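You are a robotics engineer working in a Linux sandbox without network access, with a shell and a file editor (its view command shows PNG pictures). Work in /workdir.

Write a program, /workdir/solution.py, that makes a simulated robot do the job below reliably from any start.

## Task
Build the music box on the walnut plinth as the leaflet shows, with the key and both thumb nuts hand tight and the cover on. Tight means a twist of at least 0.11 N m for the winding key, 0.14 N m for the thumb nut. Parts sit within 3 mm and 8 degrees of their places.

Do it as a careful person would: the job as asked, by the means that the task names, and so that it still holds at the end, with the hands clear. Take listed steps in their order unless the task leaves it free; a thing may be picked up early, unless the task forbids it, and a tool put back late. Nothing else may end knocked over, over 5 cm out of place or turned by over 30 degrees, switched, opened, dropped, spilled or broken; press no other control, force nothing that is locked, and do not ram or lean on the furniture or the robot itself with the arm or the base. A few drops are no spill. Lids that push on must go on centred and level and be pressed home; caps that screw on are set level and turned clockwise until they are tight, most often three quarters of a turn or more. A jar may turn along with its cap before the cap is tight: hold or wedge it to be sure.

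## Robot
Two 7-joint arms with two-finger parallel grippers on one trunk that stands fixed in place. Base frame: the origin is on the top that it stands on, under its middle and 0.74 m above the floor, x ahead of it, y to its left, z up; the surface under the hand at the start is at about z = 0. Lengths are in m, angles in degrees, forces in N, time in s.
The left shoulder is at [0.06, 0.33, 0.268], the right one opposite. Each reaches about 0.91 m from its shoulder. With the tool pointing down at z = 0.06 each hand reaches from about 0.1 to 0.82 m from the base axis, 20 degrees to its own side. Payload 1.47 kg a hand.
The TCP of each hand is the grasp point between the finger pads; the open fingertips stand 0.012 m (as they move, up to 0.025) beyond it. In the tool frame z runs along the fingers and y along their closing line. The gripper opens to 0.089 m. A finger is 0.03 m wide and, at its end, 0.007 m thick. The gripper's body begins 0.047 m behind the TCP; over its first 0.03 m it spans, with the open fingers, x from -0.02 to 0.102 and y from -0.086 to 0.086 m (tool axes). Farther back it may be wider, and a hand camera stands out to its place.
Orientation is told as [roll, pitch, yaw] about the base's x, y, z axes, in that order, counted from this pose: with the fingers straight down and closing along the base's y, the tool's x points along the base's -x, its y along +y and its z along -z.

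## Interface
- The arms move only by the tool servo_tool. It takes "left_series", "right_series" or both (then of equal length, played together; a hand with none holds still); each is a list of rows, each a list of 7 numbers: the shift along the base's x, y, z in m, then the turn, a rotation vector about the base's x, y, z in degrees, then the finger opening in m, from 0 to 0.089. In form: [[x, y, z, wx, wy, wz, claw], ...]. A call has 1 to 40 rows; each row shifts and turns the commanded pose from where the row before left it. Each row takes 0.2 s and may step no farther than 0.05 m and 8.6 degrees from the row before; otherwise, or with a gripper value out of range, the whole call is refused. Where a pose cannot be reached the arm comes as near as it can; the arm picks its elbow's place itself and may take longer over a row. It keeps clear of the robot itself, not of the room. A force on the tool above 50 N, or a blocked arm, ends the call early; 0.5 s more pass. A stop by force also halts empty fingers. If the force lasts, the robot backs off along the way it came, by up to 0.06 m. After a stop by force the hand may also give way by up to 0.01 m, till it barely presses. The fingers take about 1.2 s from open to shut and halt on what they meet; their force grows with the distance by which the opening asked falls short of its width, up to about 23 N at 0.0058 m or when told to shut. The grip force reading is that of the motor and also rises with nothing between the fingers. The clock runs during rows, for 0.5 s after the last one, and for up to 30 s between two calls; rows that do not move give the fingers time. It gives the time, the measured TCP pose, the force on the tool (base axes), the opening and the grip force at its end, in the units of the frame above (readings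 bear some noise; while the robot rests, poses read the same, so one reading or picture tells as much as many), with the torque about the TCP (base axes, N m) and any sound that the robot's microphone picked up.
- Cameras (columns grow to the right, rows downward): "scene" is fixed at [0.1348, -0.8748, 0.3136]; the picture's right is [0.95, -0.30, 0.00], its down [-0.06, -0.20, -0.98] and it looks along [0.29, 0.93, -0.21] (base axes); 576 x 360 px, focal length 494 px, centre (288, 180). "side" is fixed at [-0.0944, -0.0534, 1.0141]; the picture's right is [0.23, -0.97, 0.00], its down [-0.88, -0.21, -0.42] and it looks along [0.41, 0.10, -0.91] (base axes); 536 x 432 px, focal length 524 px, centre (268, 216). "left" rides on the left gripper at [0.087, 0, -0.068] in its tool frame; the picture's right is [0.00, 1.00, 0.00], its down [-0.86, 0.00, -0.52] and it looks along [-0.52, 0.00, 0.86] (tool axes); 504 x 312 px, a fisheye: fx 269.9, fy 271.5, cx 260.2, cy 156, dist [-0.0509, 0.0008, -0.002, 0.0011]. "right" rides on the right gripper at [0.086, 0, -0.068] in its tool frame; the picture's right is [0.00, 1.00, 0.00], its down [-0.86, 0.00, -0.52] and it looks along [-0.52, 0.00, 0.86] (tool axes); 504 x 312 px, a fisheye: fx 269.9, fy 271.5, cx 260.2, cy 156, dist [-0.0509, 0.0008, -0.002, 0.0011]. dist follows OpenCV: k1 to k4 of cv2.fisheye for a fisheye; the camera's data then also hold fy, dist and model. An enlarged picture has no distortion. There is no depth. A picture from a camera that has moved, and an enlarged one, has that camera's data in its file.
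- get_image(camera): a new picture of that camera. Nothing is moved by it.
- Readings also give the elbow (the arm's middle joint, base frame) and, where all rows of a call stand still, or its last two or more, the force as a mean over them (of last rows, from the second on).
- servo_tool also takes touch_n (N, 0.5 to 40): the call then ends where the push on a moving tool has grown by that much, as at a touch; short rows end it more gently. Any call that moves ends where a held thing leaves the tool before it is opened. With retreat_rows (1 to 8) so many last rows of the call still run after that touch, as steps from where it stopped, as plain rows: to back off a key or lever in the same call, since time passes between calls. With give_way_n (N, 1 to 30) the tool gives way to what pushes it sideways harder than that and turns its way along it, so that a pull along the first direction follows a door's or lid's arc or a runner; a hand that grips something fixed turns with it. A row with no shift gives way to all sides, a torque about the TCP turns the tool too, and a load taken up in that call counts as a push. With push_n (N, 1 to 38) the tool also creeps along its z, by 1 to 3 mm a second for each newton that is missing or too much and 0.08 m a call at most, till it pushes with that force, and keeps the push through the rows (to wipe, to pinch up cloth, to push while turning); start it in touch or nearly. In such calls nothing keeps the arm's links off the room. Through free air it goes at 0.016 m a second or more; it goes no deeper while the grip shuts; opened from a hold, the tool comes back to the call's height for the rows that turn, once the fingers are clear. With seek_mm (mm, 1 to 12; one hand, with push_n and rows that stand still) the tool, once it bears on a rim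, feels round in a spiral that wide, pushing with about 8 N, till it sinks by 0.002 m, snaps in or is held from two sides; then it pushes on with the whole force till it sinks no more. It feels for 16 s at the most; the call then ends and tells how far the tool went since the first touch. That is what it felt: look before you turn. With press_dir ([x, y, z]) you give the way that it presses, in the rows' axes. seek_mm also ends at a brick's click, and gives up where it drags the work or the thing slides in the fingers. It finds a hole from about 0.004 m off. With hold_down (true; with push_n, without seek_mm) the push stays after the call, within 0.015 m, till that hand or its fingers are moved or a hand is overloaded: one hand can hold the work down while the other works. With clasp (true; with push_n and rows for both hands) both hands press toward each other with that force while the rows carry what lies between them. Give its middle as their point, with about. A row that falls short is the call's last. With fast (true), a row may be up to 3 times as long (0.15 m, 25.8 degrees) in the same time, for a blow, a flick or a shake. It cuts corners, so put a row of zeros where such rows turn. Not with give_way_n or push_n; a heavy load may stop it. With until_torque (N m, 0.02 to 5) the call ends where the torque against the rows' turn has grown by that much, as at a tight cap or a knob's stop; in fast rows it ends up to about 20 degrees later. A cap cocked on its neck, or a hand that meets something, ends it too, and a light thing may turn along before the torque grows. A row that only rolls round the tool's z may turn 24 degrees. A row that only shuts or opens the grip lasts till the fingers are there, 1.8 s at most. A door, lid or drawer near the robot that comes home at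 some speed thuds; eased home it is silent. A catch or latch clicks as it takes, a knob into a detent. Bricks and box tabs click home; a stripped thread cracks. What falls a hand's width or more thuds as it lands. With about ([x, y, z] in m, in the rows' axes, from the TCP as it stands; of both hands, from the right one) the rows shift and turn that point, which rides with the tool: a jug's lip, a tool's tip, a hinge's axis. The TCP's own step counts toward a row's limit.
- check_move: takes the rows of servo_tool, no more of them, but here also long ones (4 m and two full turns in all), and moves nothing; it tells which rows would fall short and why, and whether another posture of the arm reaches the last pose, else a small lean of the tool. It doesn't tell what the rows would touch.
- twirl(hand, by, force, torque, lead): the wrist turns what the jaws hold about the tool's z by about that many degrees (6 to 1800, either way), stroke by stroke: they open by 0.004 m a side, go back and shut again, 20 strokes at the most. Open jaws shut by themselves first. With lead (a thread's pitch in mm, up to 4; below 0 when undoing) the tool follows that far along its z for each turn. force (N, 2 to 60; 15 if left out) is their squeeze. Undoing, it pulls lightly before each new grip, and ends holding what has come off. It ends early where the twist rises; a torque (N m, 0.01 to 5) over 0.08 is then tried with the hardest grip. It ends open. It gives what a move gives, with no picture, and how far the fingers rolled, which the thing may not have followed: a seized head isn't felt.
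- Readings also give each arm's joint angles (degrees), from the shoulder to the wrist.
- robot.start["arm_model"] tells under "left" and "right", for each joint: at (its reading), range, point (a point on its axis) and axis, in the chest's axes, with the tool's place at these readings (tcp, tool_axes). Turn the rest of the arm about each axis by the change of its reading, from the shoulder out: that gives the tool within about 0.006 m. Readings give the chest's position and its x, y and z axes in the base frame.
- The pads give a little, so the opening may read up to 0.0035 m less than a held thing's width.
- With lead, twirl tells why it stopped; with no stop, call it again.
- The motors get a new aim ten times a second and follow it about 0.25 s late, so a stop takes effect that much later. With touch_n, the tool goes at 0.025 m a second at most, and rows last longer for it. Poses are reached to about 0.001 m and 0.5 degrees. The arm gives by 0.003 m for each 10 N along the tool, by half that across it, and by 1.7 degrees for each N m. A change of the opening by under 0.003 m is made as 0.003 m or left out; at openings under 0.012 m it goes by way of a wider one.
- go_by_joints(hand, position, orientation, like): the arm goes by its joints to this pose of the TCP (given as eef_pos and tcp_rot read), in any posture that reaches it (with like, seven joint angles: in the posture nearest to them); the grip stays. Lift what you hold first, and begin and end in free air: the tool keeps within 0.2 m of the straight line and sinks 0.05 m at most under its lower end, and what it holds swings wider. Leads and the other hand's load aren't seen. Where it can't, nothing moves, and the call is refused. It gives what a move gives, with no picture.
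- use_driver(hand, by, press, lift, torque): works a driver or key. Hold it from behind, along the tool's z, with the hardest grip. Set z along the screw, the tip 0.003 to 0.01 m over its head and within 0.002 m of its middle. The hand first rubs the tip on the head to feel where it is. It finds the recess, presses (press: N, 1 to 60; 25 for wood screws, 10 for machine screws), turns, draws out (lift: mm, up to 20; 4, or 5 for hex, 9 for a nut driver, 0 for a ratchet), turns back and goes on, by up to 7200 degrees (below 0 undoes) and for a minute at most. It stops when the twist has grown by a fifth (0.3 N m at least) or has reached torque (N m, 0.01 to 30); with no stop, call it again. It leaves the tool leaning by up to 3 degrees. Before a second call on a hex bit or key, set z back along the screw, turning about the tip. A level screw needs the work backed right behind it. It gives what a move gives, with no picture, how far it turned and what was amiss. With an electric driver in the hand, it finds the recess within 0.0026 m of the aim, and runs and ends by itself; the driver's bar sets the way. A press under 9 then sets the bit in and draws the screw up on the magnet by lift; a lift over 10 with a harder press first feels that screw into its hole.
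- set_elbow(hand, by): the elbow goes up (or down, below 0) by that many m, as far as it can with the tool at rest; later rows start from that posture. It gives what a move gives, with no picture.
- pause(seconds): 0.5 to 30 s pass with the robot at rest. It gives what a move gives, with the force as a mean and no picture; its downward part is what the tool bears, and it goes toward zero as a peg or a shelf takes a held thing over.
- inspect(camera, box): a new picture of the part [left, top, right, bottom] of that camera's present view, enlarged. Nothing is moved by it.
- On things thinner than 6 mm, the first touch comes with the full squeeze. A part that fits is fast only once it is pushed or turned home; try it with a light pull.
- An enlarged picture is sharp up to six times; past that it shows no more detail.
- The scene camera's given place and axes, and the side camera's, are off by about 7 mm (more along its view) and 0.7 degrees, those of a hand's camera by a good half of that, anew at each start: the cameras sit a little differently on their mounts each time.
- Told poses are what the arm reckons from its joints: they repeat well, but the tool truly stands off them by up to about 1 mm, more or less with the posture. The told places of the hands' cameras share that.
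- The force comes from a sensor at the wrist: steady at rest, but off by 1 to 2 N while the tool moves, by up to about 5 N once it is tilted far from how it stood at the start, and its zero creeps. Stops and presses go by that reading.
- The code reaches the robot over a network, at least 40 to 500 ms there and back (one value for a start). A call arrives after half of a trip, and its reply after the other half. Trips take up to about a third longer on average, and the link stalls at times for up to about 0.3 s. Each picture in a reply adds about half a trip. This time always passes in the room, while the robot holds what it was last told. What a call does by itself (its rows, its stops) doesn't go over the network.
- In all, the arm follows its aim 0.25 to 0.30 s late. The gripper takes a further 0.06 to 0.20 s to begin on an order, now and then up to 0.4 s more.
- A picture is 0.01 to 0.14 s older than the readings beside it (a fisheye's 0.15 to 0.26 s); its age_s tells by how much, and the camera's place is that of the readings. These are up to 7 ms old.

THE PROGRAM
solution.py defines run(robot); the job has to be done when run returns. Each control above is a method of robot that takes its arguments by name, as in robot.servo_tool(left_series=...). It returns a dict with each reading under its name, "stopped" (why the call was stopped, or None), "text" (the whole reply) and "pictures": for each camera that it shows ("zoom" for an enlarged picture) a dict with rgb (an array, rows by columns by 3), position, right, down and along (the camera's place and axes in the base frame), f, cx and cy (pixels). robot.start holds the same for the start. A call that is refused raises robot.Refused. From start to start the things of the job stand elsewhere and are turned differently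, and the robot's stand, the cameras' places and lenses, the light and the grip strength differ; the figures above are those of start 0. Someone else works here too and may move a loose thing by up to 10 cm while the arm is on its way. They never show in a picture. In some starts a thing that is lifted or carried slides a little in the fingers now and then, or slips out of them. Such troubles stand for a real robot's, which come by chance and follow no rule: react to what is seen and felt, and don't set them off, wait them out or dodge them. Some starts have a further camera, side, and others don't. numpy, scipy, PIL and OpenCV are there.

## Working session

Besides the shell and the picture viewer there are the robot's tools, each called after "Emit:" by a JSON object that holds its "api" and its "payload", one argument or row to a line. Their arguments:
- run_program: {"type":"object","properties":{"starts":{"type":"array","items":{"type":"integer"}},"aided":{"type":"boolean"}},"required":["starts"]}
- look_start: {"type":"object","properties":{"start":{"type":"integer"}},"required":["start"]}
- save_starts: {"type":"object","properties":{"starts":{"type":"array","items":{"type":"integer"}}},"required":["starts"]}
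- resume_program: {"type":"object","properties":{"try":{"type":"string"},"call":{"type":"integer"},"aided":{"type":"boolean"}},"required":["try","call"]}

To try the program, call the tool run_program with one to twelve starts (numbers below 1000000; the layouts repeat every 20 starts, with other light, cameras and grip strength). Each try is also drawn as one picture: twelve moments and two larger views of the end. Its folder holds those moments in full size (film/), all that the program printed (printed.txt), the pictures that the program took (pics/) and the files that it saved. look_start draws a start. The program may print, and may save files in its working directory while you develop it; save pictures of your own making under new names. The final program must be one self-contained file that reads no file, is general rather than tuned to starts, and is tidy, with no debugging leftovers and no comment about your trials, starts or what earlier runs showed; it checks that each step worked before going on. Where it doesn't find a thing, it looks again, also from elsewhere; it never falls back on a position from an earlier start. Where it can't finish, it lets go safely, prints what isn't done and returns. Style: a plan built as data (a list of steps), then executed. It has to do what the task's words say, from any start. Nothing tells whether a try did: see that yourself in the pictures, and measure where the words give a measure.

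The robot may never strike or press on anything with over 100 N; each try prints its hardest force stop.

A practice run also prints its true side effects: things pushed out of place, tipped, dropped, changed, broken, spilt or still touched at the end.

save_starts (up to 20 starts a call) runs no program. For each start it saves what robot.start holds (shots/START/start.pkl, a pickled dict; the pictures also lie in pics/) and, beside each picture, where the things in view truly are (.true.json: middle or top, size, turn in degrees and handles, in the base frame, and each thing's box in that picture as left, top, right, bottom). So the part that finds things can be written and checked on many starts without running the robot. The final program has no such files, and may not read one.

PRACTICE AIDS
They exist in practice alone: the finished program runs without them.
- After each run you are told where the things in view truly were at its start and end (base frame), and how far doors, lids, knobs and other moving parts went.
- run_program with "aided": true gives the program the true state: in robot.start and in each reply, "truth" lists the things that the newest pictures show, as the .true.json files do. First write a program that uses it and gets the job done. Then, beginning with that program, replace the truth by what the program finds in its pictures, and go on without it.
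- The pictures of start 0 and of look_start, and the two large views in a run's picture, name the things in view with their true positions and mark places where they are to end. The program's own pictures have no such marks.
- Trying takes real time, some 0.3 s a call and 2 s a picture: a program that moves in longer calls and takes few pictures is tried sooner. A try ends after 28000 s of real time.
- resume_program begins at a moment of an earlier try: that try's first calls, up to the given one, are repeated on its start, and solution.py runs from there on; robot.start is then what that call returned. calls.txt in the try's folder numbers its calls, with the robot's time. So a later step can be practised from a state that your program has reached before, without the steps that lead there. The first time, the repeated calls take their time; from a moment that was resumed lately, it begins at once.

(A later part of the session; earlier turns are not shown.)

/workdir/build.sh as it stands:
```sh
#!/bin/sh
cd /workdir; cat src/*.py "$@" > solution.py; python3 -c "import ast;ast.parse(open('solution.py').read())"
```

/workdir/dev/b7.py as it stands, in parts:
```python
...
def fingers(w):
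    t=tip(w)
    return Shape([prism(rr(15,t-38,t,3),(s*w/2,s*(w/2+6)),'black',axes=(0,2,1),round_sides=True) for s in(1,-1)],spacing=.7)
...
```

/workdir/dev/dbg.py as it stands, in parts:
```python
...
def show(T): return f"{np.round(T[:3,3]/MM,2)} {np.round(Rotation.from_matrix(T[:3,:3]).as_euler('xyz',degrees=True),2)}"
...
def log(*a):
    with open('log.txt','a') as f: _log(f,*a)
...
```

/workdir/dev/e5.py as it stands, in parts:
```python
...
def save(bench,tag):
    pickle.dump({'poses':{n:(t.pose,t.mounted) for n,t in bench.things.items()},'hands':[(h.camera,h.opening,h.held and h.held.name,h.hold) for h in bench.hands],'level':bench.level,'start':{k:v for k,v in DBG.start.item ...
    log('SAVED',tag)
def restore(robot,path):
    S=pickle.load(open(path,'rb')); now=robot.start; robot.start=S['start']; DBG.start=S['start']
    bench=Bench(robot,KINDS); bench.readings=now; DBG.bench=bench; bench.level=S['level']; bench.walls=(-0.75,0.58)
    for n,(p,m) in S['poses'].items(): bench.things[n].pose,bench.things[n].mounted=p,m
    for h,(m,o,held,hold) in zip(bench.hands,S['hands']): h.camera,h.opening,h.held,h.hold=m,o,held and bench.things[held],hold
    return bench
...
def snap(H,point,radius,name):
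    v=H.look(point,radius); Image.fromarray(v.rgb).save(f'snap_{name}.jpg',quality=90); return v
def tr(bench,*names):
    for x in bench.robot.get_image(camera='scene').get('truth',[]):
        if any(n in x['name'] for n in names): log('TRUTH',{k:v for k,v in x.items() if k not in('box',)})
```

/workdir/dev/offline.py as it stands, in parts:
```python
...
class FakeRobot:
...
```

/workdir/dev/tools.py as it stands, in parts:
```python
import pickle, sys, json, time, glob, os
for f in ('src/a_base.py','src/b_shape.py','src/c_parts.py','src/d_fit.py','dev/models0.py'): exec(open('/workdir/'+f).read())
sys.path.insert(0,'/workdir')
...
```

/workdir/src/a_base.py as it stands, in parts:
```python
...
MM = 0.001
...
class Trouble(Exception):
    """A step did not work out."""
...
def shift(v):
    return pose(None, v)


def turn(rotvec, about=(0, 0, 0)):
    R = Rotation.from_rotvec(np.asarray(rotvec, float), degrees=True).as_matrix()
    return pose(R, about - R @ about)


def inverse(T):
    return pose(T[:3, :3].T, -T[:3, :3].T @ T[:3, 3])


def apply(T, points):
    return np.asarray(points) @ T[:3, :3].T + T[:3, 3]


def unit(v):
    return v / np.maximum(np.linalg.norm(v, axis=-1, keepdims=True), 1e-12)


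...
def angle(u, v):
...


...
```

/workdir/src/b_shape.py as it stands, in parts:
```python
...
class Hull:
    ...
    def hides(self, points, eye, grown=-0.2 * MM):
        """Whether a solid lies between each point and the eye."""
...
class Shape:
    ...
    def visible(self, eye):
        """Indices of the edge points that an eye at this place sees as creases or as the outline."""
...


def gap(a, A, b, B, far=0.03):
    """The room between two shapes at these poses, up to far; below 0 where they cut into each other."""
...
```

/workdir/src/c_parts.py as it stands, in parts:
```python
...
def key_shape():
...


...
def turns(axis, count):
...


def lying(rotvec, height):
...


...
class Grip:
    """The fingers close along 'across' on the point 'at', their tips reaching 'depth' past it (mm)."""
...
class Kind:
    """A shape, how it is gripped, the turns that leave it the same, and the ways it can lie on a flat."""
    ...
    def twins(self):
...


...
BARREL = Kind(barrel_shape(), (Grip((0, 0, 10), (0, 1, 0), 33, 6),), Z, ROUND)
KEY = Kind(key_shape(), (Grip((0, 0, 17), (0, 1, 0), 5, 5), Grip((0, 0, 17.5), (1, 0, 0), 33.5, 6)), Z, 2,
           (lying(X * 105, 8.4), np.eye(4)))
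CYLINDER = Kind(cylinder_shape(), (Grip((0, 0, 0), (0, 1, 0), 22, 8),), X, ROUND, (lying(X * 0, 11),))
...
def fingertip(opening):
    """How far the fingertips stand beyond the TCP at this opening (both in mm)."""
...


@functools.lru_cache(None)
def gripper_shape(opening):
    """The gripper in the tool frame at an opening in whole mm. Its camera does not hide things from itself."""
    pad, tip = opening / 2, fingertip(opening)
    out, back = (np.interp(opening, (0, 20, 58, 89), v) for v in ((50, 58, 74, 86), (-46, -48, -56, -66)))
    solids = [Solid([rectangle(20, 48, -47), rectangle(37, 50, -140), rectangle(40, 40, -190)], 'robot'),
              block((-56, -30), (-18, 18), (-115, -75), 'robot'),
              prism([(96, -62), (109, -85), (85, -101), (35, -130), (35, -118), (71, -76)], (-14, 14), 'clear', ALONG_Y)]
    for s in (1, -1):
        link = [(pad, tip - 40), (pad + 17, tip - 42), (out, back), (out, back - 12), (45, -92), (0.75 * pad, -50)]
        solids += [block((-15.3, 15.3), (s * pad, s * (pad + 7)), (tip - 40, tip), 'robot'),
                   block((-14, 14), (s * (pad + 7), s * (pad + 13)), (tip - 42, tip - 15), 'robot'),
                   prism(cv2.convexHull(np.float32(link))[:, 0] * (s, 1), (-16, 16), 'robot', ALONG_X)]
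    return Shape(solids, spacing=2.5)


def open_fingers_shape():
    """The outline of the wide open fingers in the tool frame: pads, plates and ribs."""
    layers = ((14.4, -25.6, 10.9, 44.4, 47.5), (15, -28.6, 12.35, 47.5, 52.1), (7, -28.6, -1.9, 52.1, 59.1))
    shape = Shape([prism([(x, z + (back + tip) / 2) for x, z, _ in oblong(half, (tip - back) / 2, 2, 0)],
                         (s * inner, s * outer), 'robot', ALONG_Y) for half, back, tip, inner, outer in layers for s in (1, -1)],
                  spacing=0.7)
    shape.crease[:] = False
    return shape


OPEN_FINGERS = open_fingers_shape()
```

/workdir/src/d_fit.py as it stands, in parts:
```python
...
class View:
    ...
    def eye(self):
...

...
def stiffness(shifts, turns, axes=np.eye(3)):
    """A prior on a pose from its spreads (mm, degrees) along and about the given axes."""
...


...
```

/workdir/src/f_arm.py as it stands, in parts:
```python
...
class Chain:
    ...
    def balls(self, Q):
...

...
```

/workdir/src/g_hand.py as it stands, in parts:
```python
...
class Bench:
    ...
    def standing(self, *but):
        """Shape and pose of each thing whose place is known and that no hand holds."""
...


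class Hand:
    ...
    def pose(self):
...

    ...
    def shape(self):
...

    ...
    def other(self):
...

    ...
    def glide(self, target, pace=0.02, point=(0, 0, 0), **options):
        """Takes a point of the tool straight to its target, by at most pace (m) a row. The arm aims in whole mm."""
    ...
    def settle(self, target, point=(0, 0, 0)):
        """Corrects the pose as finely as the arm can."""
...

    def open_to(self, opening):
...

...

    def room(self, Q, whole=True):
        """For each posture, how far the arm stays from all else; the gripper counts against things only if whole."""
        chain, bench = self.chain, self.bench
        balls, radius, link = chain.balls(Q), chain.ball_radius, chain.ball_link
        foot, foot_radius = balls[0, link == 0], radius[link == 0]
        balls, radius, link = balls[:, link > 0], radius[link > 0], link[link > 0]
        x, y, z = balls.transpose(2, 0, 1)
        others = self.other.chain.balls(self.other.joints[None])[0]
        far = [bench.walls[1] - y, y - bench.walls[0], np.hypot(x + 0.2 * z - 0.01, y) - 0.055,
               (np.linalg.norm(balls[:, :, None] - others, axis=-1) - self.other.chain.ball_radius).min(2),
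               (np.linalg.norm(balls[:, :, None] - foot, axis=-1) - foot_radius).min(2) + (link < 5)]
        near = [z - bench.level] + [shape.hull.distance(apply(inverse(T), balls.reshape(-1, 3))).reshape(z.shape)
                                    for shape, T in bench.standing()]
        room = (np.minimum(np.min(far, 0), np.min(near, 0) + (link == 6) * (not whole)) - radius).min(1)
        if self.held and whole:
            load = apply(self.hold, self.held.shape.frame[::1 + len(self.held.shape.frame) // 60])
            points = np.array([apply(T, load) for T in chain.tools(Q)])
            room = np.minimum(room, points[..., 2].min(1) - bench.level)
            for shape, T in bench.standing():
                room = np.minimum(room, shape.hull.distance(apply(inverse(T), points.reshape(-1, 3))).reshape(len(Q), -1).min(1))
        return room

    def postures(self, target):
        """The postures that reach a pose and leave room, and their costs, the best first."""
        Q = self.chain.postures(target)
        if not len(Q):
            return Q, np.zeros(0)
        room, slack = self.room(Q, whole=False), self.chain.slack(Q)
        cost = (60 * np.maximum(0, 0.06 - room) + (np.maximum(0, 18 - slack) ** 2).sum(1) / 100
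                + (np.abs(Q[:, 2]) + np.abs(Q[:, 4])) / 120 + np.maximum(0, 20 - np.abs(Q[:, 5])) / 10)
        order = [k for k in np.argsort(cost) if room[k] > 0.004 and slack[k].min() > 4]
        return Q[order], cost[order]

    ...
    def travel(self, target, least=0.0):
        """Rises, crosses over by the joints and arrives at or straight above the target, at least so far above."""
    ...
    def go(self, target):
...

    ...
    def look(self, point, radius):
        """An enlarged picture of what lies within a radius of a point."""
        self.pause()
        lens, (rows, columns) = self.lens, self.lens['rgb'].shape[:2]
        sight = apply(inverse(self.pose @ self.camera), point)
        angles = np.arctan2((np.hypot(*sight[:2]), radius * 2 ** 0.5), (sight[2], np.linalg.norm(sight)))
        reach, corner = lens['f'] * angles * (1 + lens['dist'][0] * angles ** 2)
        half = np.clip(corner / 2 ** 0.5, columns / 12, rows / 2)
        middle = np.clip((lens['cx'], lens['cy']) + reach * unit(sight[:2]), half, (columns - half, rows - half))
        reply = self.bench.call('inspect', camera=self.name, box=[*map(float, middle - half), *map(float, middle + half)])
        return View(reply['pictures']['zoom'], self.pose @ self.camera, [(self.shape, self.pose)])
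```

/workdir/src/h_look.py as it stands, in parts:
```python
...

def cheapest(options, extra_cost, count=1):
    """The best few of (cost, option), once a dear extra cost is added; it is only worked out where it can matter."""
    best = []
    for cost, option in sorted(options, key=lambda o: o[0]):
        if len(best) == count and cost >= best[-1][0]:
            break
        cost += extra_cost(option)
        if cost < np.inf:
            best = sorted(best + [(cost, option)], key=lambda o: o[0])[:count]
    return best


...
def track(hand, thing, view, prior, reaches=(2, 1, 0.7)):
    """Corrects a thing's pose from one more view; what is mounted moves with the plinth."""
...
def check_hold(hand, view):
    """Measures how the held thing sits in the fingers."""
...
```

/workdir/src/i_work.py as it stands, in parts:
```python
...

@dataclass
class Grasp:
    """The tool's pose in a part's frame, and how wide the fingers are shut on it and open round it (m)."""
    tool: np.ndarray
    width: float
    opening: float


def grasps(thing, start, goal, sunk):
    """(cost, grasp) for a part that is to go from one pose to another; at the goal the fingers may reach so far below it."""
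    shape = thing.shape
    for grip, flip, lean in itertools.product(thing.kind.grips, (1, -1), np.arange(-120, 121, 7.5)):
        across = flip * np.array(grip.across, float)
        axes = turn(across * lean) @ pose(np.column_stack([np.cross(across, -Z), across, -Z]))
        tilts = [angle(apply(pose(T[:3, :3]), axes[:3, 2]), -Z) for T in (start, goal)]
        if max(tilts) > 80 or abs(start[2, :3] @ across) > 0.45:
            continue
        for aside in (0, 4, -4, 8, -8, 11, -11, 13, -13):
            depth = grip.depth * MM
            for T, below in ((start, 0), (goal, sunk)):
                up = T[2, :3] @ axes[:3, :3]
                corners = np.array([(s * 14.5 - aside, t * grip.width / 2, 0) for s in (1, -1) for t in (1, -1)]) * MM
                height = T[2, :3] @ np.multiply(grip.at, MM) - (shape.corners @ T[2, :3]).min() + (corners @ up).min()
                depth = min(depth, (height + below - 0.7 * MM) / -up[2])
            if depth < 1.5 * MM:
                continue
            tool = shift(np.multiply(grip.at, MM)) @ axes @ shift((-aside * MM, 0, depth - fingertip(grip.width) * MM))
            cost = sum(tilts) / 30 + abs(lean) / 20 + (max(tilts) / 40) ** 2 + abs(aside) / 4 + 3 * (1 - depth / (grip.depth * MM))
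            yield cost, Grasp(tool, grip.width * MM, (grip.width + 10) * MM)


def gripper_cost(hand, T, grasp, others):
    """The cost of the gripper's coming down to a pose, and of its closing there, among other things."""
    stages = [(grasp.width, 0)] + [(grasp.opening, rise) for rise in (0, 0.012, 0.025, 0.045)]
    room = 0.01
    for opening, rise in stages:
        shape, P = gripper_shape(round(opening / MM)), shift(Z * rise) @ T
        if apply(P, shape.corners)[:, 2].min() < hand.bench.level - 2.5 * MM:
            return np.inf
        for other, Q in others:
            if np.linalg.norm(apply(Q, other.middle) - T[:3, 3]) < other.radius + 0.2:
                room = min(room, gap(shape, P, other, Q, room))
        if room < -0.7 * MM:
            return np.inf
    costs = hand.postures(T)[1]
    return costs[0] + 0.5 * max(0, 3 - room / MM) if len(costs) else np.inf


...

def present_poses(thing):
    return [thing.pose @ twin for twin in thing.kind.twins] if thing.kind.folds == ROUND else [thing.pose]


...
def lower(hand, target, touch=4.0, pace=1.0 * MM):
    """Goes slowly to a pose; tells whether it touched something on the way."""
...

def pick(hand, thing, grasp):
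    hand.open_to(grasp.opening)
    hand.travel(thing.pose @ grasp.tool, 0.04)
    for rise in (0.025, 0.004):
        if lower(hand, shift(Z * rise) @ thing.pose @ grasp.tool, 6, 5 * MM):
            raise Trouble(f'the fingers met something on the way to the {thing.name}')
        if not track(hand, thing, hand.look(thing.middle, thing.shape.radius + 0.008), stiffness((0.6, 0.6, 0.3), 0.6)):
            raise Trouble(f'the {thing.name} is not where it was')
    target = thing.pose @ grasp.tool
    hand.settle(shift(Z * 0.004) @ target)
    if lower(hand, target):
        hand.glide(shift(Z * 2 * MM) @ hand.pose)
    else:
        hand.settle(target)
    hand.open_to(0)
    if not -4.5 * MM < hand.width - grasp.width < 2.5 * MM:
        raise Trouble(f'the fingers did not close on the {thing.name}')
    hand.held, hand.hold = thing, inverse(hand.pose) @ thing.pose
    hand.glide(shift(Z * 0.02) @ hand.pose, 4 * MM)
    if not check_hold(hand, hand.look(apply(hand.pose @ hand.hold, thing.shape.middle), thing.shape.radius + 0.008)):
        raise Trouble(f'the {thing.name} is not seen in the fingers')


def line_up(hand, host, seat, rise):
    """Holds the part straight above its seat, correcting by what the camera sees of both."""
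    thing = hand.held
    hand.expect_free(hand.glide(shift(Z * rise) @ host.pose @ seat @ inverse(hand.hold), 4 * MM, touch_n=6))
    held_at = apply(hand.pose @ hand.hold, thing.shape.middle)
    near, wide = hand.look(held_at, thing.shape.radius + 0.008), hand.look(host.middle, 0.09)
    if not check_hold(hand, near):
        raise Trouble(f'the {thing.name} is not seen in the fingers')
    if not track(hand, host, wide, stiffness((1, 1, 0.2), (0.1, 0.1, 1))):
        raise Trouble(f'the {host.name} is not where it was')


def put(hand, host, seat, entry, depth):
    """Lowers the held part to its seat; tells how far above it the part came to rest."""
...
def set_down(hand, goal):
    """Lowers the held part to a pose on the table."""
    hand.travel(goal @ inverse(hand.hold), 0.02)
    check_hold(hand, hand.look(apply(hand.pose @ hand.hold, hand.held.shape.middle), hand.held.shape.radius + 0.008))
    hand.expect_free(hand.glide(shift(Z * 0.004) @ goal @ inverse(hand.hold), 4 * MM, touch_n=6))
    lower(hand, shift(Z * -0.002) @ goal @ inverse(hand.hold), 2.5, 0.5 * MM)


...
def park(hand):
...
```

View /workdir/pics/t.png

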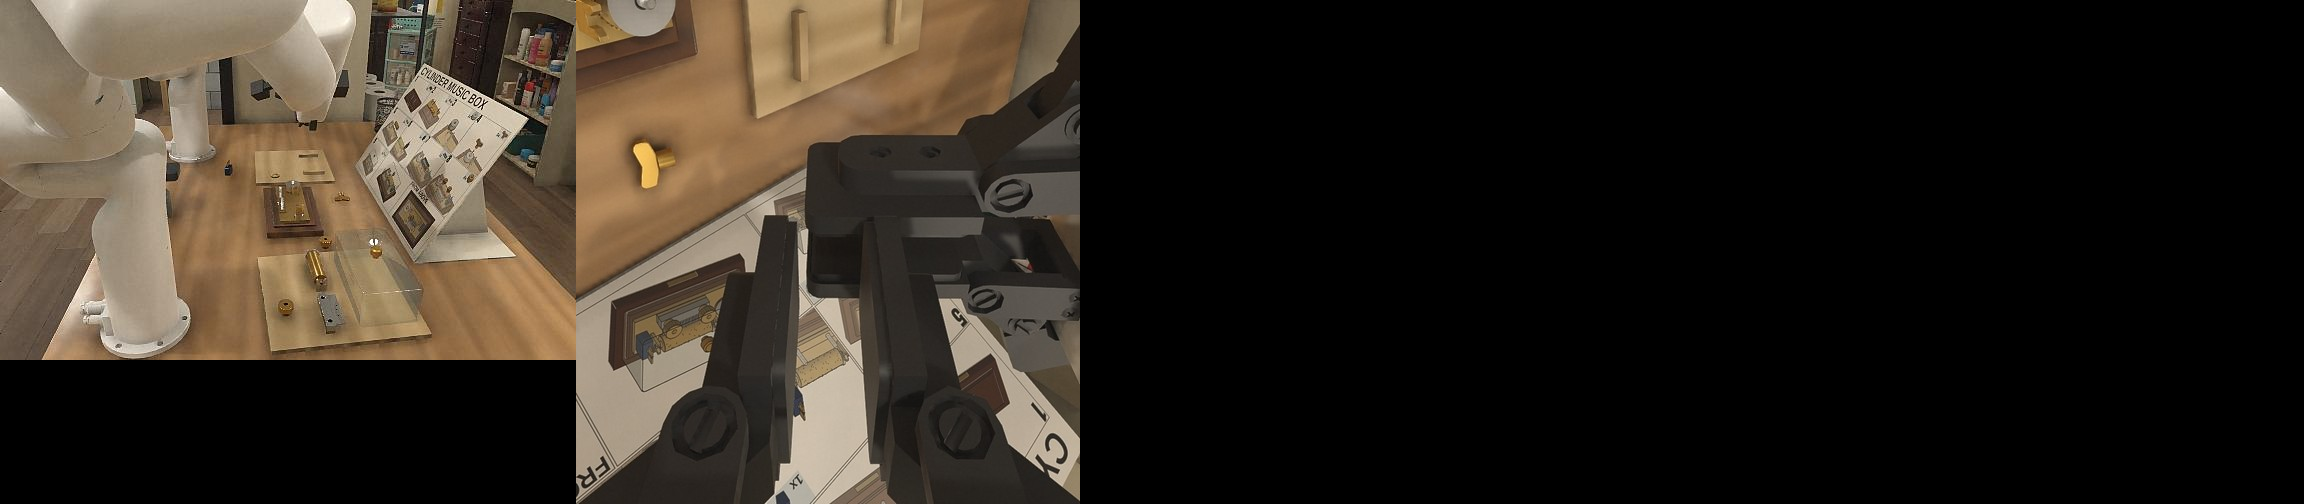

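```bash
cd /workdir && python3 - <<'E'
def sub(f,a,b,n=1):
    s=open(f).read(); assert a in s,(f,a); open(f,'w').write(s.replace(a,b) if n==0 else s.replace(a,b,n))
sub('src/c_parts.py',"""KEY = Kind(key_shape(), (Grip((0, 0, 17), (0, 1, 0), 5, 5), Grip((0, 0, 17.5), (1, 0, 0), 33.5, 6)), Z, 2,
           (lying(X * 105, 8.4), np.eye(4)))""","""KEY = Kind(key_shape(), (Grip((0, 0, 17), (0, 1, 0), 5, 5), Grip((0, 0, 15), (1, 0, 0), 34, 4), Grip((0, 0, 5), (1, 0, 0), 12, 5)),
           Z, 2, (lying(X * 105, 8.4), np.eye(4)))""")
sub('src/g_hand.py',"[(self.shape, self.pose)])","[(hand.shape, hand.pose) for hand in self.bench.hands])")
sub('src/g_hand.py',"""               (np.linalg.norm(balls[:, :, None] - others, axis=-1) - self.other.chain.ball_radius).min(2),
""","""               (np.linalg.norm(balls[:, :, None] - others, axis=-1) - self.other.chain.ball_radius + grippers).min(2),
""")
sub('src/g_hand.py',"""        far = [bench""","""        grippers = np.outer(link == 6, self.other.chain.ball_link == 6) * (not whole)
        far = [bench""")
s=open('src/i_work.py').read()
a=s.index('def grasps'); b=s.index('def gripper_cost')
s=s[:a]+'''@functools.lru_cache(None)
def clears_itself(kind, width, tool):
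    return gap(gripper_shape(round(width) + 2), np.reshape(tool, (4, 4)), kind.shape, np.eye(4), 2 * MM) > 0.3 * MM


def grasps(kind, poses, straight=False):
    """(cost, grasp) that come from above at each of the poses and keep the fingertips off what the part rests on."""
    leans, asides = ((0,), (0,)) if straight else (np.arange(-180, 180, 7.5), (0, 4, -4, 8, -8, 11, -11))
    ups = np.array([T[2, :3] for T in poses])
    for grip, flip, lean in itertools.product(kind.grips, (1, -1), leans):
        across, at = flip * np.array(grip.across, float), np.multiply(grip.at, MM)
        along = np.sin(np.radians(lean)) * np.cross(across, -Z) - np.cos(np.radians(lean)) * Z
        tilts = np.degrees(np.arccos(np.clip(-ups @ along, -1, 1)))
        if tilts.max() > 48 or np.abs(ups @ across).max() > 0.45:
            continue
        axes = np.column_stack([np.cross(across, along), across, along])
        for aside in asides:
            corners = np.array([(s * 14.5 - aside, t * grip.width / 2, 0) for s in (1, -1) for t in (1, -1)]) * MM @ axes.T + at
            heights = (corners @ ups.T).min(0) - (kind.shape.corners @ ups.T).min(0)
            depth = min(grip.depth * MM, ((heights - 0.7 * MM) / (-ups @ along)).min())
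            if depth >= 1.5 * MM:
                tool = pose(axes, at) @ shift((-aside * MM, 0, depth - fingertip(grip.width) * MM))
                askew = abs((lean + 45) % 90 - 45)
                cost = tilts.sum() / 30 + askew / 20 + (tilts.max() / 30) ** 2 + abs(aside) / 4 + 3 * (1 - depth / (grip.depth * MM))
                yield cost, Grasp(tool, grip.width * MM, (grip.width + 10) * MM)


'''+s[b:]
s=s.replace('''def gripper_cost(hand, T, grasp, others):
    """The cost of the gripper's coming down to a pose, and of its closing there, among other things."""
''','''def gripper_cost(hand, thing, at, grasp):
    """The cost of the gripper's coming down on a part at a pose, and of its closing there, among the other things."""
    if not clears_itself(thing.kind, grasp.width / MM, tuple(grasp.tool.round(4).flat)):
        return np.inf
    T, others = at @ grasp.tool, hand.bench.standing(thing)
''')
a=s.index('@dataclass\nclass Move'); b=s.index('def present_poses')
s=s[:a]+'''@dataclass
class Hold:
    """A hand with its grasp on a part at a pose."""
    hand: Hand
    grasp: Grasp
    at: np.ndarray

    @property
    def tool(self):
        return self.at @ self.grasp.tool


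def best_hold(hand, thing, grasp, poses):
    """The cost and the hold at the best of these poses."""
    for cost, at in cheapest([(0, at) for at in poses], lambda at: gripper_cost(hand, thing, at, grasp), slack=0.5):
        return cost, Hold(hand, grasp, at)
    return np.inf, None


def plan_carry(hand, thing, goals, straight):
    """The cost and the holds at both ends of the best way to carry a part to one of its goals in one hand."""
    placings = {}

    def placing(grasp):
        key = grasp.tool.round(5).tobytes()
        if key not in placings:
            placings[key] = best_hold(hand, thing, grasp, goals)
        return placings[key]

    def cost_of(hold):
        cost = gripper_cost(hand, thing, hold.at, hold.grasp)
        return cost if cost == np.inf else cost + placing(hold.grasp)[0]

    options = [(cost, Hold(hand, grasp, start)) for start in present_poses(thing)
               for cost, grasp in grasps(thing.kind, (start, goals[0]), straight)]
    for cost, hold in cheapest(options, cost_of, slack=0.5):
        return cost, [hold, placing(hold.grasp)[1]]
    return np.inf, None


def meeting_cost(giver, taker):
    """The cost of two grasps on one part at once."""
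    if angle(giver.tool[:3, 2], taker.tool[:3, 2]) < 70:
        return np.inf
    room = min(gap(gripper_shape(round(a / MM)), giver.tool, gripper_shape(round(b / MM)), taker.tool @ shift(Z * -back), 4 * MM)
               for a, b, back in ((giver.width, taker.opening, 0), (giver.width, taker.opening, 0.02), (giver.opening, taker.width, 0)))
    return 4 - room / MM if room > MM else np.inf


def meeting_place(hand, giver, taker):
    """The cost and the part's pose where it is best handed over, each hand coming from its own side."""
    a, b = giver.tool[:3, 2], taker.tool[:3, 2]
    between = unit(a - b)
    down = unit(a + b + 0.01 * giver.tool[:3, 0])
    axes = pose(np.column_stack([np.cross(between, down) * hand.side, -between * hand.side, -down]))
    options = [(height * 10 + abs(yaw) / 40, shift((x, 0, height)) @ turn(Z * yaw) @ inverse(axes))
               for x in (0.3, 0.38) for height in (0.12, 0.16, 0.22) for yaw in (0, 25, -25)]

    def cost_of(T):
        return sum(min(h.postures(T @ grasp.tool)[1], default=np.inf) for h, grasp in ((hand, giver), (hand.other, taker)))

    return (cheapest(options, cost_of) or [(np.inf, None)])[0]


def plan_handover(hand, thing, goals, straight):
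    """The cost and the holds of the best way to take a part in one hand and mount it with the other."""
    firsts = [(cost, Hold(hand, grasp, start)) for start in present_poses(thing) for cost, grasp in grasps(thing.kind, [start])]
    firsts = cheapest(firsts, lambda hold: gripper_cost(hand, thing, hold.at, hold.grasp), 24)
    lasts = cheapest(list(grasps(thing.kind, goals[:1], straight)), lambda grasp: best_hold(hand.other, thing, grasp, goals)[0], 6)
    options = [(a + b, (first, Grasp(twin @ last.tool, last.width, last.opening), twin))
               for a, first in firsts for b, last in lasts for twin in thing.kind.twins[::max(1, thing.kind.folds // 8)]]

    def cost_of(option):
        cost = meeting_cost(option[0].grasp, option[1])
        return cost if cost == np.inf else cost + meeting_place(hand, option[0].grasp, option[1])[0]

    for cost, (first, last, twin) in cheapest(options, cost_of, slack=2):
        place = meeting_place(hand, first.grasp, last)[1]
        return cost, [first, Hold(hand, first.grasp, place), Hold(hand.other, last, place),
                      best_hold(hand.other, thing, last, [goal @ inverse(twin) for goal in goals])[1]]
    return np.inf, None


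'''+s[b:]
a=s.index('def pick('); b=s.index('def line_up')
s=s[:a]+'''def close_on(hand, thing, grasp, back, prior):
    """Comes up to a part against the direction 'back', correcting by what the camera sees, and shuts the fingers."""
    for distance in (0.025, 0.004):
        if lower(hand, shift(back * distance) @ thing.pose @ grasp.tool, 6, 5 * MM):
            raise Trouble(f'the fingers met something on the way to the {thing.name}')
        if not track(hand, thing, hand.look(thing.middle, thing.shape.radius + 0.008), prior):
            raise Trouble(f'the {thing.name} is not where it was')
    target = thing.pose @ grasp.tool
    hand.settle(shift(back * 0.004) @ target)
    if not lower(hand, target):
        hand.settle(target)
    hand.open_to(0)
    if not -4.5 * MM < hand.width - grasp.width < 2.5 * MM:
        raise Trouble(f'the fingers did not close on the {thing.name}')
    hand.held, hand.hold = thing, inverse(hand.pose) @ thing.pose


def look_at_load(hand):
    thing = hand.held
    if not check_hold(hand, hand.look(apply(hand.pose @ hand.hold, thing.shape.middle), thing.shape.radius + 0.008)):
        raise Trouble(f'the {thing.name} is not seen in the fingers')


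def pick(hold, thing):
    hand, thing.pose = hold.hand, hold.at
    hand.open_to(hold.grasp.opening)
    hand.travel(hold.tool, 0.04)
    close_on(hand, thing, hold.grasp, Z, stiffness((0.6, 0.6, 0.3), 0.6))
    hand.glide(shift(Z * 0.02) @ hand.pose, 4 * MM)
    look_at_load(hand)


def hand_over(giver, taker):
    thing = giver.hand.held
    giver.hand.go(giver.at @ inverse(giver.hand.hold))
    look_at_load(giver.hand)
    thing.pose = giver.hand.pose @ giver.hand.hold
    taker.hand.open_to(taker.grasp.opening)
    taker.hand.go(thing.pose @ taker.grasp.tool @ shift(Z * -0.09))
    close_on(taker.hand, thing, taker.grasp, -taker.tool[:3, 2], stiffness(1, 0.6))
    giver.hand.open_to(giver.grasp.opening)
    giver.hand.held = None
    giver.hand.glide(giver.hand.pose @ shift(Z * -0.09), 0.01)
    park(giver.hand)
    look_at_load(taker.hand)


'''+s[b:]
s=s.replace("""    check_hold(hand, hand.look(apply(hand.pose @ hand.hold, hand.held.shape.middle), hand.held.shape.radius + 0.008))
""","    look_at_load(hand)\n")
open('src/i_work.py','w').write(s)
sub('src/h_look.py','def cheapest(options, extra_cost, count=1):','def cheapest(options, extra_cost, count=1, slack=0.0):')
sub('src/h_look.py','cost >= best[-1][0]:','cost + slack >= best[-1][0]:')
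E
./build.sh dev/dbg.py dev/e5.py && cat > dev/c8.py <<'E'
exec(open('/workdir/dev/offline.py').read())
r=FakeRobot(15); now=dict(r.start)
bench=restore(r,'/workdir/runs/017_start15/state_moved.pkl'); L,R=bench.hands; T=bench.things
now['right_joint angles']=[-10,-48,2,144,2,84,151]; now['left_joint angles']=[41,10,-3,127,1,42,67]; bench.readings=now
t=T['winding key']; host=T['bedplate']; others=bench.standing(t)
goal=host.pose@shift(np.array((-54,8,22))*MM); goals=[goal@w for w in turns(Z,12)]
for f in plan_carry,plan_handover:
    t0=time.time(); c,H=f(L,t,goals,True); print(c,time.time()-t0)
    for h in H or (): print(h.hand.name,h.grasp.width,show(h.grasp.tool),'|',show(h.at),'|',show(h.tool))
E
time python3 dev/c8.py
```

```text
inf 0.0004074573516845703
inf 2.5084586143493652
real	0m3.541s
user	0m6.089s
sys	0m0.245s
```

```bash
cd /workdir && cat >> dev/c8.py <<'E'
F=[(c,gripper_cost(L,t,t.pose,g),g) for c,g in grasps(t.kind,[t.pose])]
B=[(c,best_hold(R,t,g,goals)[0],g) for c,g in grasps(t.kind,goals[:1],True)]
for c,d,g in B: print('B',c,d,g.width,show(g.tool))
for c,d,g in sorted(F,key=lambda f:f[0]+f[1])[:40]: print('%.1f %.1f'%(c,d),g.width,show(g.tool),[round(meeting_cost(g,b[2]),1) for b in B])
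E
python3 dev/c8.py
```

```text
inf 0.0002963542938232422
inf 2.5217838287353516
B 0.009615974231932303 inf 0.005 [ 0.    0.   36.61] [180.   0. 180.]
B 0.009615974231932303 inf 0.005 [ 0.    0.   36.61] [180.   0.   0.]
B 0.009615974231932303 inf 0.034 [ 0.    0.   35.52] [180.   0.  90.]
B 0.009615974231932303 inf 0.034 [ 0.    0.   35.52] [180.   0. -90.]
B 0.4557279727661523 inf 0.012 [ 0.    0.   25.66] [180.   0.  90.]
B 0.4557279727661523 inf 0.012 [ 0.    0.   25.66] [180.   0. -90.]
1.2 0.0 0.034 [ 0.   20.32  9.55] [  0. -75.  90.] [np.float64(2.3), np.float64(2.3), inf, inf, inf, inf]
1.2 0.0 0.034 [ 0.   20.32  9.55] [  0.  75. -90.] [np.float64(2.3), np.float64(2.3), inf, inf, inf, inf]
2.1 0.0 0.034 [ 0.   21.32 13.43] [  0. -75.  90.] [np.float64(2.3), np.float64(2.3), inf, inf, inf, inf]
2.1 0.0 0.034 [ 0.   21.32 13.43] [  0.  75. -90.] [np.float64(2.3), np.float64(2.3), inf, inf, inf, inf]
2.2 0.0 0.034 [ 0.   19.33  5.68] [  0. -75.  90.] [np.float64(2.3), np.float64(2.3), inf, inf, inf, inf]
2.2 0.0 0.034 [ 0.   19.33  5.68] [  0.  75. -90.] [np.float64(2.3), np.float64(2.3), inf, inf, inf, inf]
2.2 0.1 0.034 [ 0.   22.41 12.05] [  0.  -82.5  90. ] [np.float64(2.3), np.float64(2.3), inf, inf, inf, inf]
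2.2 0.1 0.034 [ 0.   22.41 12.05] [  0.   82.5 -90. ] [np.float64(2.3), np.float64(2.3), inf, inf, inf, inf]
2.9 0.1 0.034 [ 0.   21.41  8.15] [  0.  -82.5  90. ] [np.float64(2.3), np.float64(2.3), inf, inf, inf, inf]
2.9 0.1 0.034 [ 0.   21.41  8.15] [  0.   82.5 -90. ] [np.float64(2.3), np.float64(2.3), inf, inf, inf, inf]
3.1 0.0 0.034 [ 0.   22.31 17.3 ] [  0. -75.  90.] [np.float64(2.3), np.float64(2.3), inf, inf, inf, inf]
3.1 0.0 0.034 [ 0.   22.31 17.3 ] [  0.  75. -90.] [np.float64(2.3), np.float64(2.3), inf, inf, inf, inf]
3.2 0.0 0.034 [ 0.   18.34  1.8 ] [  0. -75.  90.] [np.float64(2.3), np.float64(2.3), inf, inf, inf, inf]
3.2 0.0 0.034 [ 0.   18.34  1.8 ] [  0.  75. -90.] [np.float64(2.3), np.float64(2.3), inf, inf, inf, inf]
3.3 0.1 0.034 [ 0.   21.17  6.23] [  0.  -67.5  90. ] [np.float64(2.3), np.float64(2.3), inf, inf, inf, inf]
3.3 0.1 0.034 [ 0.   21.17  6.23] [  0.   67.5 -90. ] [np.float64(2.3), np.float64(2.3), inf, inf, inf, inf]
3.4 0.1 0.012 [ 0.   18.31 -8.51] [  0.  -82.5  90. ] [np.float64(2.1), np.float64(2.1), np.float64(2.9), np.float64(2.9), inf, inf]
3.4 0.1 0.012 [ 0.   18.31 -8.51] [  0.   82.5 -90. ] [np.float64(2.1), np.float64(2.1), np.float64(2.9), np.float64(2.9), inf, inf]
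3.5 0.0 0.012 [  0.    16.39 -10.78] [  0. -75.  90.] [np.float64(2.5), np.float64(2.5), inf, inf, inf, inf]
3.5 0.0 0.012 [  0.    16.39 -10.78] [  0.  75. -90.] [np.float64(2.5), np.float64(2.5), inf, inf, inf, inf]
3.5 0.1 0.034 [ 0.   20.41  4.24] [  0.  -82.5  90. ] [np.float64(2.3), np.float64(2.3), inf, inf, inf, inf]
3.5 0.1 0.034 [ 0.   20.41  4.24] [  0.   82.5 -90. ] [np.float64(2.3), np.float64(2.3), inf, inf, inf, inf]
3.5 0.1 0.012 [ 0.   19.91 -6.  ] [ 90. -90.   0.] [np.float64(1.7), np.float64(1.7), inf, np.float64(2.3), inf, inf]
3.5 0.1 0.012 [ 0.   19.91 -6.  ] [90. 90.  0.] [np.float64(1.7), np.float64(1.7), np.float64(2.3), np.float64(2.3), inf, inf]
3.8 0.0 0.034 [ 0.   23.06 20.21] [  0. -75.  90.] [np.float64(2.3), np.float64(2.3), inf, inf, inf, inf]
3.8 0.0 0.034 [ 0.   23.06 20.21] [  0.  75. -90.] [np.float64(2.3), np.float64(2.3), inf, inf, inf, inf]
3.8 0.1 0.034 [ 0.   22.18 10.14] [  0.  -67.5  90. ] [np.float64(2.3), np.float64(2.3), inf, inf, inf, inf]
3.8 0.1 0.034 [ 0.   22.18 10.14] [  0.   67.5 -90. ] [np.float64(2.3), np.float64(2.3), inf, inf, inf, inf]
4.0 0.0 0.034 [ 0.   17.59 -1.1 ] [  0. -75.  90.] [np.float64(2.3), np.float64(2.3), inf, inf, inf, inf]
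4.0 0.0 0.034 [ 0.   17.59 -1.1 ] [  0.  75. -90.] [np.float64(2.3), np.float64(2.3), inf, inf, inf, inf]
4.0 0.1 0.034 [ 0.   19.66  1.32] [  0.  -82.5  90. ] [np.float64(2.3), np.float64(2.3), inf, inf, inf, inf]
4.0 0.1 0.034 [ 0.   19.66  1.32] [  0.   82.5 -90. ] [np.float64(2.3), np.float64(2.3), inf, inf, inf, inf]
4.1 0.1 0.034 [ 0.   22.43  7.  ] [ 90. -90.   0.] [np.float64(2.3), np.float64(2.3), inf, inf, inf, inf]
4.1 0.1 0.034 [ 0.   22.43  7.  ] [90. 90.  0.] [np.float64(2.3), np.float64(2.3), inf, inf, inf, inf]
4.3 0.1 0.034 [ 0.   21.66  4.  ] [ 90. -90.   0.] [np.float64(2.3), np.float64(2.3), inf, inf, inf, inf]
4.3 0.1 0.034 [ 0.   21.66  4.  ] [90. 90.  0.] [np.float64(2.3), np.float64(2.3), inf, inf, inf, inf]
4.4 0.2 0.012 [ 0.   21.18 -3.31] [180.  -82.5 -90. ] [inf, inf, inf, inf, inf, inf]
4.4 0.2 0.012 [ 0.   21.18 -3.31] [180.   82.5  90. ] [inf, inf, inf, inf, inf, inf]
4.4 0.1 0.034 [ 0.   23.18 14.06] [  0.  -67.5  90. ] [np.float64(2.3), np.float64(2.3), inf, inf, inf, inf]
4.4 0.1 0.034 [ 0.   23.18 14.06] [  0.   67.5 -90. ] [np.float64(2.3), np.float64(2.3), inf, inf, inf, inf]<sys>:0: UserWarning: Gimbal lock detected. Setting third angle to zero since it is not possible to uniquely determine all angles.
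```

```bash
cd /workdir && python3 - <<'E'
def sub(f,a,b,n=1):
    s=open(f).read(); assert a in s,(f,a); open(f,'w').write(s.replace(a,b) if n==0 else s.replace(a,b,n))
sub('src/g_hand.py','''    def room(self, Q, whole=True):
        """For each posture, how far the arm stays from all else; the gripper counts against things only if whole."""''','''    def room(self, Q, whole=True, alone=False):
        """For each posture, how far the arm stays from all else. The gripper counts only if whole, the other arm unless alone."""''')
sub('src/g_hand.py',"grippers = np.outer(link == 6, self.other.chain.ball_link == 6) * (not whole)","waived = np.outer(link == 6, self.other.chain.ball_link == 6) * (not whole) + alone")
sub('src/g_hand.py',"ball_radius + grippers)","ball_radius + waived)")
sub('src/g_hand.py',"def postures(self, target):\n        \"\"\"The postures that reach a pose and leave","def postures(self, target, alone=False):\n        \"\"\"The postures that reach a pose and leave")
sub('src/g_hand.py',"self.room(Q, whole=False)","self.room(Q, False, alone)")
sub('src/i_work.py',"hand.postures(T)[1]","hand.postures(T, alone=True)[1]")
sub('src/i_work.py',"h.postures(T @ grasp.tool)[1]","h.postures(T @ grasp.tool, alone=True)[1]")
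sub('src/i_work.py','''def meeting_cost(giver, taker):
    """The cost of two grasps on one part at once."""''','''def meeting_cost(shape, giver, taker, camera):
    """The cost of two grasps on one part at once, and of what the giver hides from the taker's camera."""''')
sub('src/i_work.py',"    return 4 - room / MM if room > MM else np.inf\n","""    eye, back = (taker.tool @ shift(Z * -0.015) @ camera)[:3, 3], inverse(giver.tool)
    hidden = gripper_shape(round(giver.width / MM)).opaque.hides(apply(back, shape.points[shape.visible(eye)]), apply(back, eye))
    return 4 - room / MM + 10 * hidden.mean() ** 2 if room > MM else np.inf
""")
sub('src/i_work.py',"meeting_cost(option[0].grasp, option[1])","meeting_cost(thing.shape, option[0].grasp, option[1], hand.other.camera)")
sub('dev/c8.py',"meeting_cost(g,b[2])","float(meeting_cost(t.shape,g,b[2],R.camera))")
E
./build.sh dev/dbg.py dev/e5.py; python3 dev/c8.py 2>/dev/null | head -36
```

```text
inf 0.0003619194030761719
6.932340158940955 99.82881736755371
left 0.034 [ 0.   20.32  9.55] [  0. -75.  90.] | [420.24  49.93   7.61] [104.38   0.77  -0.52] | [420.34  35.63  24.92] [179.23  -0.62 -90.51]
left 0.034 [ 0.   20.32  9.55] [  0. -75.  90.] | [380.   0. 120.] [52.64  0.    0.  ] | [380.     4.79 141.96] [-180.    -52.36  -90.  ]
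right 0.005 [ 0.    0.   36.61] [180.   0. 180.] | [380.   0. 120.] [52.64  0.    0.  ] | [380.   -29.05 142.14] [127.36   0.   180.  ]
right 0.005 [ 0.    0.   36.61] [180.   0. 180.] | [308.34  33.31  45.12] [ 0.29 -0.01 90.29] | [308.52  33.3   81.73] [179.71   0.01 -89.71]
B 0.009615974231932303 0.0033657497288910763 0.005 [ 0.    0.   36.61] [180.   0. 180.]
B 0.009615974231932303 0.003358207507962448 0.005 [ 0.    0.   36.61] [180.   0.   0.]
B 0.009615974231932303 0.0033728509866902154 0.034 [ 0.    0.   35.52] [180.   0.  90.]
B 0.009615974231932303 0.0033765492922639222 0.034 [ 0.    0.   35.52] [180.   0. -90.]
B 0.4557279727661523 inf 0.012 [ 0.    0.   25.66] [180.   0.  90.]
B 0.4557279727661523 inf 0.012 [ 0.    0.   25.66] [180.   0. -90.]
1.2 0.0 0.034 [ 0.   20.32  9.55] [  0. -75.  90.] [3.1, 3.1, inf, inf, inf, inf]
1.2 0.0 0.034 [ 0.   20.32  9.55] [  0.  75. -90.] [3.1, 3.1, inf, inf, inf, inf]
2.1 0.0 0.034 [ 0.   21.32 13.43] [  0. -75.  90.] [3.6, 3.6, inf, inf, inf, inf]
2.1 0.0 0.034 [ 0.   21.32 13.43] [  0.  75. -90.] [3.6, 3.6, inf, inf, inf, inf]
2.2 0.0 0.034 [ 0.   19.33  5.68] [  0. -75.  90.] [2.7, 2.7, inf, inf, inf, inf]
2.2 0.0 0.034 [ 0.   19.33  5.68] [  0.  75. -90.] [2.7, 2.7, inf, inf, inf, inf]
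2.2 0.1 0.034 [ 0.   22.41 12.05] [  0.  -82.5  90. ] [2.9, 3.0, inf, inf, inf, inf]
2.2 0.1 0.034 [ 0.   22.41 12.05] [  0.   82.5 -90. ] [2.9, 3.0, inf, inf, inf, inf]
2.9 0.1 0.034 [ 0.   21.41  8.15] [  0.  -82.5  90. ] [2.6, 2.6, inf, inf, inf, inf]
2.9 0.1 0.034 [ 0.   21.41  8.15] [  0.   82.5 -90. ] [2.6, 2.6, inf, inf, inf, inf]
3.1 0.0 0.034 [ 0.   22.31 17.3 ] [  0. -75.  90.] [3.7, 4.0, inf, inf, inf, inf]
3.1 0.0 0.034 [ 0.   22.31 17.3 ] [  0.  75. -90.] [3.7, 4.0, inf, inf, inf, inf]
3.2 0.0 0.034 [ 0.   18.34  1.8 ] [  0. -75.  90.] [2.5, 2.5, inf, inf, inf, inf]
3.2 0.0 0.034 [ 0.   18.34  1.8 ] [  0.  75. -90.] [2.5, 2.5, inf, inf, inf, inf]
3.3 0.1 0.034 [ 0.   21.17  6.23] [  0.  -67.5  90. ] [2.7, 2.8, inf, inf, inf, inf]
3.3 0.1 0.034 [ 0.   21.17  6.23] [  0.   67.5 -90. ] [2.7, 2.8, inf, inf, inf, inf]
3.4 0.1 0.012 [ 0.   18.31 -8.51] [  0.  -82.5  90. ] [2.2, 2.2, 2.9, 2.9, inf, inf]
3.4 0.1 0.012 [ 0.   18.31 -8.51] [  0.   82.5 -90. ] [2.2, 2.2, 2.9, 2.9, inf, inf]
3.5 0.0 0.012 [  0.    16.39 -10.78] [  0. -75.  90.] [2.5, 2.5, inf, inf, inf, inf]
3.5 0.0 0.012 [  0.    16.39 -10.78] [  0.  75. -90.] [2.5, 2.5, inf, inf, inf, inf]
3.5 0.1 0.034 [ 0.   20.41  4.24] [  0.  -82.5  90. ] [2.5, 2.5, inf, inf, inf, inf]
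3.5 0.1 0.034 [ 0.   20.41  4.24] [  0.   82.5 -90. ] [2.5, 2.5, inf, inf, inf, inf]
3.5 0.1 0.012 [ 0.   19.91 -6.  ] [ 90. -90.   0.] [1.7, 1.7, inf, 2.3, inf, inf]
3.5 0.1 0.012 [ 0.   19.91 -6.  ] [90. 90.  0.] [1.7, 1.7, 2.3, 2.3, inf, inf]
```

```bash
cd /workdir && python3 - <<'E'
def sub(f,a,b,n=1):
    s=open(f).read(); assert a in s,(f,a); open(f,'w').write(s.replace(a,b) if n==0 else s.replace(a,b,n))
sub('src/i_work.py','def meeting_place(hand, giver, taker):','def meeting_place(hand, thing, giver, taker):')
sub('src/i_work.py','''for x in (0.3, 0.38) for height in (0.12, 0.16, 0.22) for yaw in (0, 25, -25)]

    def cost_of(T):
        return sum(min(h.postures(T @ grasp.tool, alone=True)[1], default=np.inf) for h, grasp in ((hand, giver), (hand.other, taker)))

    return (cheapest(options, cost_of) or [(np.inf, None)])[0]
''','''for x in (0.3, 0.38) for height in (0.12, 0.16, 0.22) for yaw in (0, 25, -25)]
    best = cheapest(options, lambda T: gripper_cost(hand, thing, T, giver) + gripper_cost(hand.other, thing, T, taker), slack=0.5)
    return best[0] if best else (np.inf, None)
''')
sub('src/i_work.py','''
    def cost_of(option):
        cost = meeting_cost(thing.shape, option[0].grasp, option[1], hand.other.camera)
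        return cost if cost == np.inf else cost + meeting_place(hand, option[0].grasp, option[1])[0]

    for cost, (first, last, twin) in cheapest(options, cost_of, slack=2):
        place = meeting_place(hand, first.grasp, last)[1]
        return cost, [first, Hold(hand, first.grasp, place), Hold(hand.other, last, place),
                      best_hold(hand.other, thing, last, [goal @ inverse(twin) for goal in goals])[1]]
    return np.inf, None
''','''    plans = [(np.inf, None)]
    for cost, (first, last, twin) in cheapest(options, lambda o: meeting_cost(thing.shape, o[0].grasp, o[1], hand.other.camera), 4, 1):
        more, place = meeting_place(hand, thing, first.grasp, last)
        final = best_hold(hand.other, thing, last, [goal @ inverse(twin) for goal in goals])[1]
        plans.append((cost + more, [first, Hold(hand, first.grasp, place), Hold(hand.other, last, place), final]))
    return min(plans, key=lambda plan: plan[0])
''')
E
./build.sh dev/dbg.py dev/e5.py; python3 dev/c8.py 2>/dev/null | head -6
cat > dev/r1.py <<'E'
def run(robot):
    bench=restore(robot,'/workdir/runs/017_start15/state_moved.pkl'); L,R=bench.hands; T=bench.things; bench.level=-0.0005
    t=T['winding key']; host=T['bedplate']
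    goal=host.pose@shift(np.array((-54,8,22))*MM); goals=[goal@w for w in turns(Z,12)]
    c,H=plan_handover(L,t,goals,True)
    pick(H[0],t); log('hold',show(L.hold),'planned',show(inverse(H[0].grasp.tool)))
    hand_over(H[1],H[2]); log('hold',show(R.hold),'planned',show(inverse(H[2].grasp.tool)))
    save(bench,'keyheld')
    seat=inverse(host.pose)@H[3].at
    log('put',put(R,host,seat,0.008,0.008)/MM)
    snap(R,apply(R.pose@R.hold,t.shape.middle),0.035,'on'); tr(bench,'key')
    save(bench,'keyon')
E
./build.sh dev/dbg.py dev/e5.py dev/r1.py
```

```text
inf 0.0003669261932373047
6.932340158940955 3.934452533721924
left 0.034 [ 0.   20.32  9.55] [  0. -75.  90.] | [420.24  49.93   7.61] [104.38   0.77  -0.52] | [420.34  35.63  24.92] [179.23  -0.62 -90.51]
left 0.034 [ 0.   20.32  9.55] [  0. -75.  90.] | [380.   0. 120.] [52.64  0.    0.  ] | [380.     4.79 141.96] [-180.    -52.36  -90.  ]
right 0.005 [ 0.    0.   36.61] [180.   0. 180.] | [380.   0. 120.] [52.64  0.    0.  ] | [380.   -29.05 142.14] [127.36   0.   180.  ]
right 0.005 [ 0.    0.   36.61] [180.   0. 180.] | [308.34  33.31  45.12] [ 0.29 -0.01 90.29] | [308.52  33.3   81.73] [179.71   0.01 -89.71]
```

Emit:
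{"api": "resume_program", "payload": {
  "try": "017_start15",
  "call": 154,
  "aided": true
}}

```text
start 15: the program ran to its end; ended at 334 s after 53 calls; force stops 0; side effects: mb key is still touched; picture: runs/021_start15/film.png
truly, at the start (base frame, m): walnut plinth middle [0.3, -0.02, 0.03], turned -90.0 degrees; bedplate middle [0.373, 0.22, 0.032], turned -90.0 degrees; spring barrel middle [0.301, 0.199, 0.016], turned -13.0 degrees; pinned cylinder middle [0.322, -0.24, 0.024], turned -87.0 degrees; fan governor middle [0.163, 0.196, 0.017], turned -13.0 degrees; steel comb middle [0.329, -0.343, 0.021], turned -87.0 degrees; clear cover middle [0.409, -0.28, 0.047], turned -87.0 degrees; winding key middle [0.39, 0.093, 0.005], turned -15.0 degrees; thumb nut middle [0.353, -0.147, 0.009], turned 67.0 degrees; thumb nut middle [0.264, -0.329, 0.017], turned -87.0 degrees; movement board middle [0.325, 0.22, 0.009], turned -90.0 degrees; music box leaflet middle [0.59, 0.0, 0.133], turned -88.0 degrees; cover board middle [0.347, -0.284, 0.016], turned -87.0 degrees; pen pot middle [0.65, 0.48, 0.049], turned -70.0 degrees
truly, at the end (base frame, m): walnut plinth middle [0.3, -0.02, 0.03], turned -90.0 degrees; bedplate middle [0.301, -0.02, 0.039], turned -90.0 degrees; spring barrel middle [0.309, 0.034, 0.038], turned -28.0 degrees; pinned cylinder middle [0.322, -0.24, 0.024], turned -87.0 degrees; fan governor middle [0.163, 0.196, 0.017], turned -13.0 degrees; steel comb middle [0.329, -0.343, 0.021], turned -87.0 degrees; clear cover middle [0.409, -0.28, 0.047], turned -87.0 degrees; winding key middle [0.309, 0.034, 0.06], turned 91.0 degrees; thumb nut middle [0.353, -0.147, 0.009], turned 67.0 degrees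; thumb nut middle [0.264, -0.329, 0.017], turned -87.0 degrees; movement board middle [0.325, 0.22, 0.009], turned -90.0 degrees; music box leaflet middle [0.59, 0.0, 0.133], turned -88.0 degrees; cover board middle [0.347, -0.284, 0.016], turned -87.0 degrees
```

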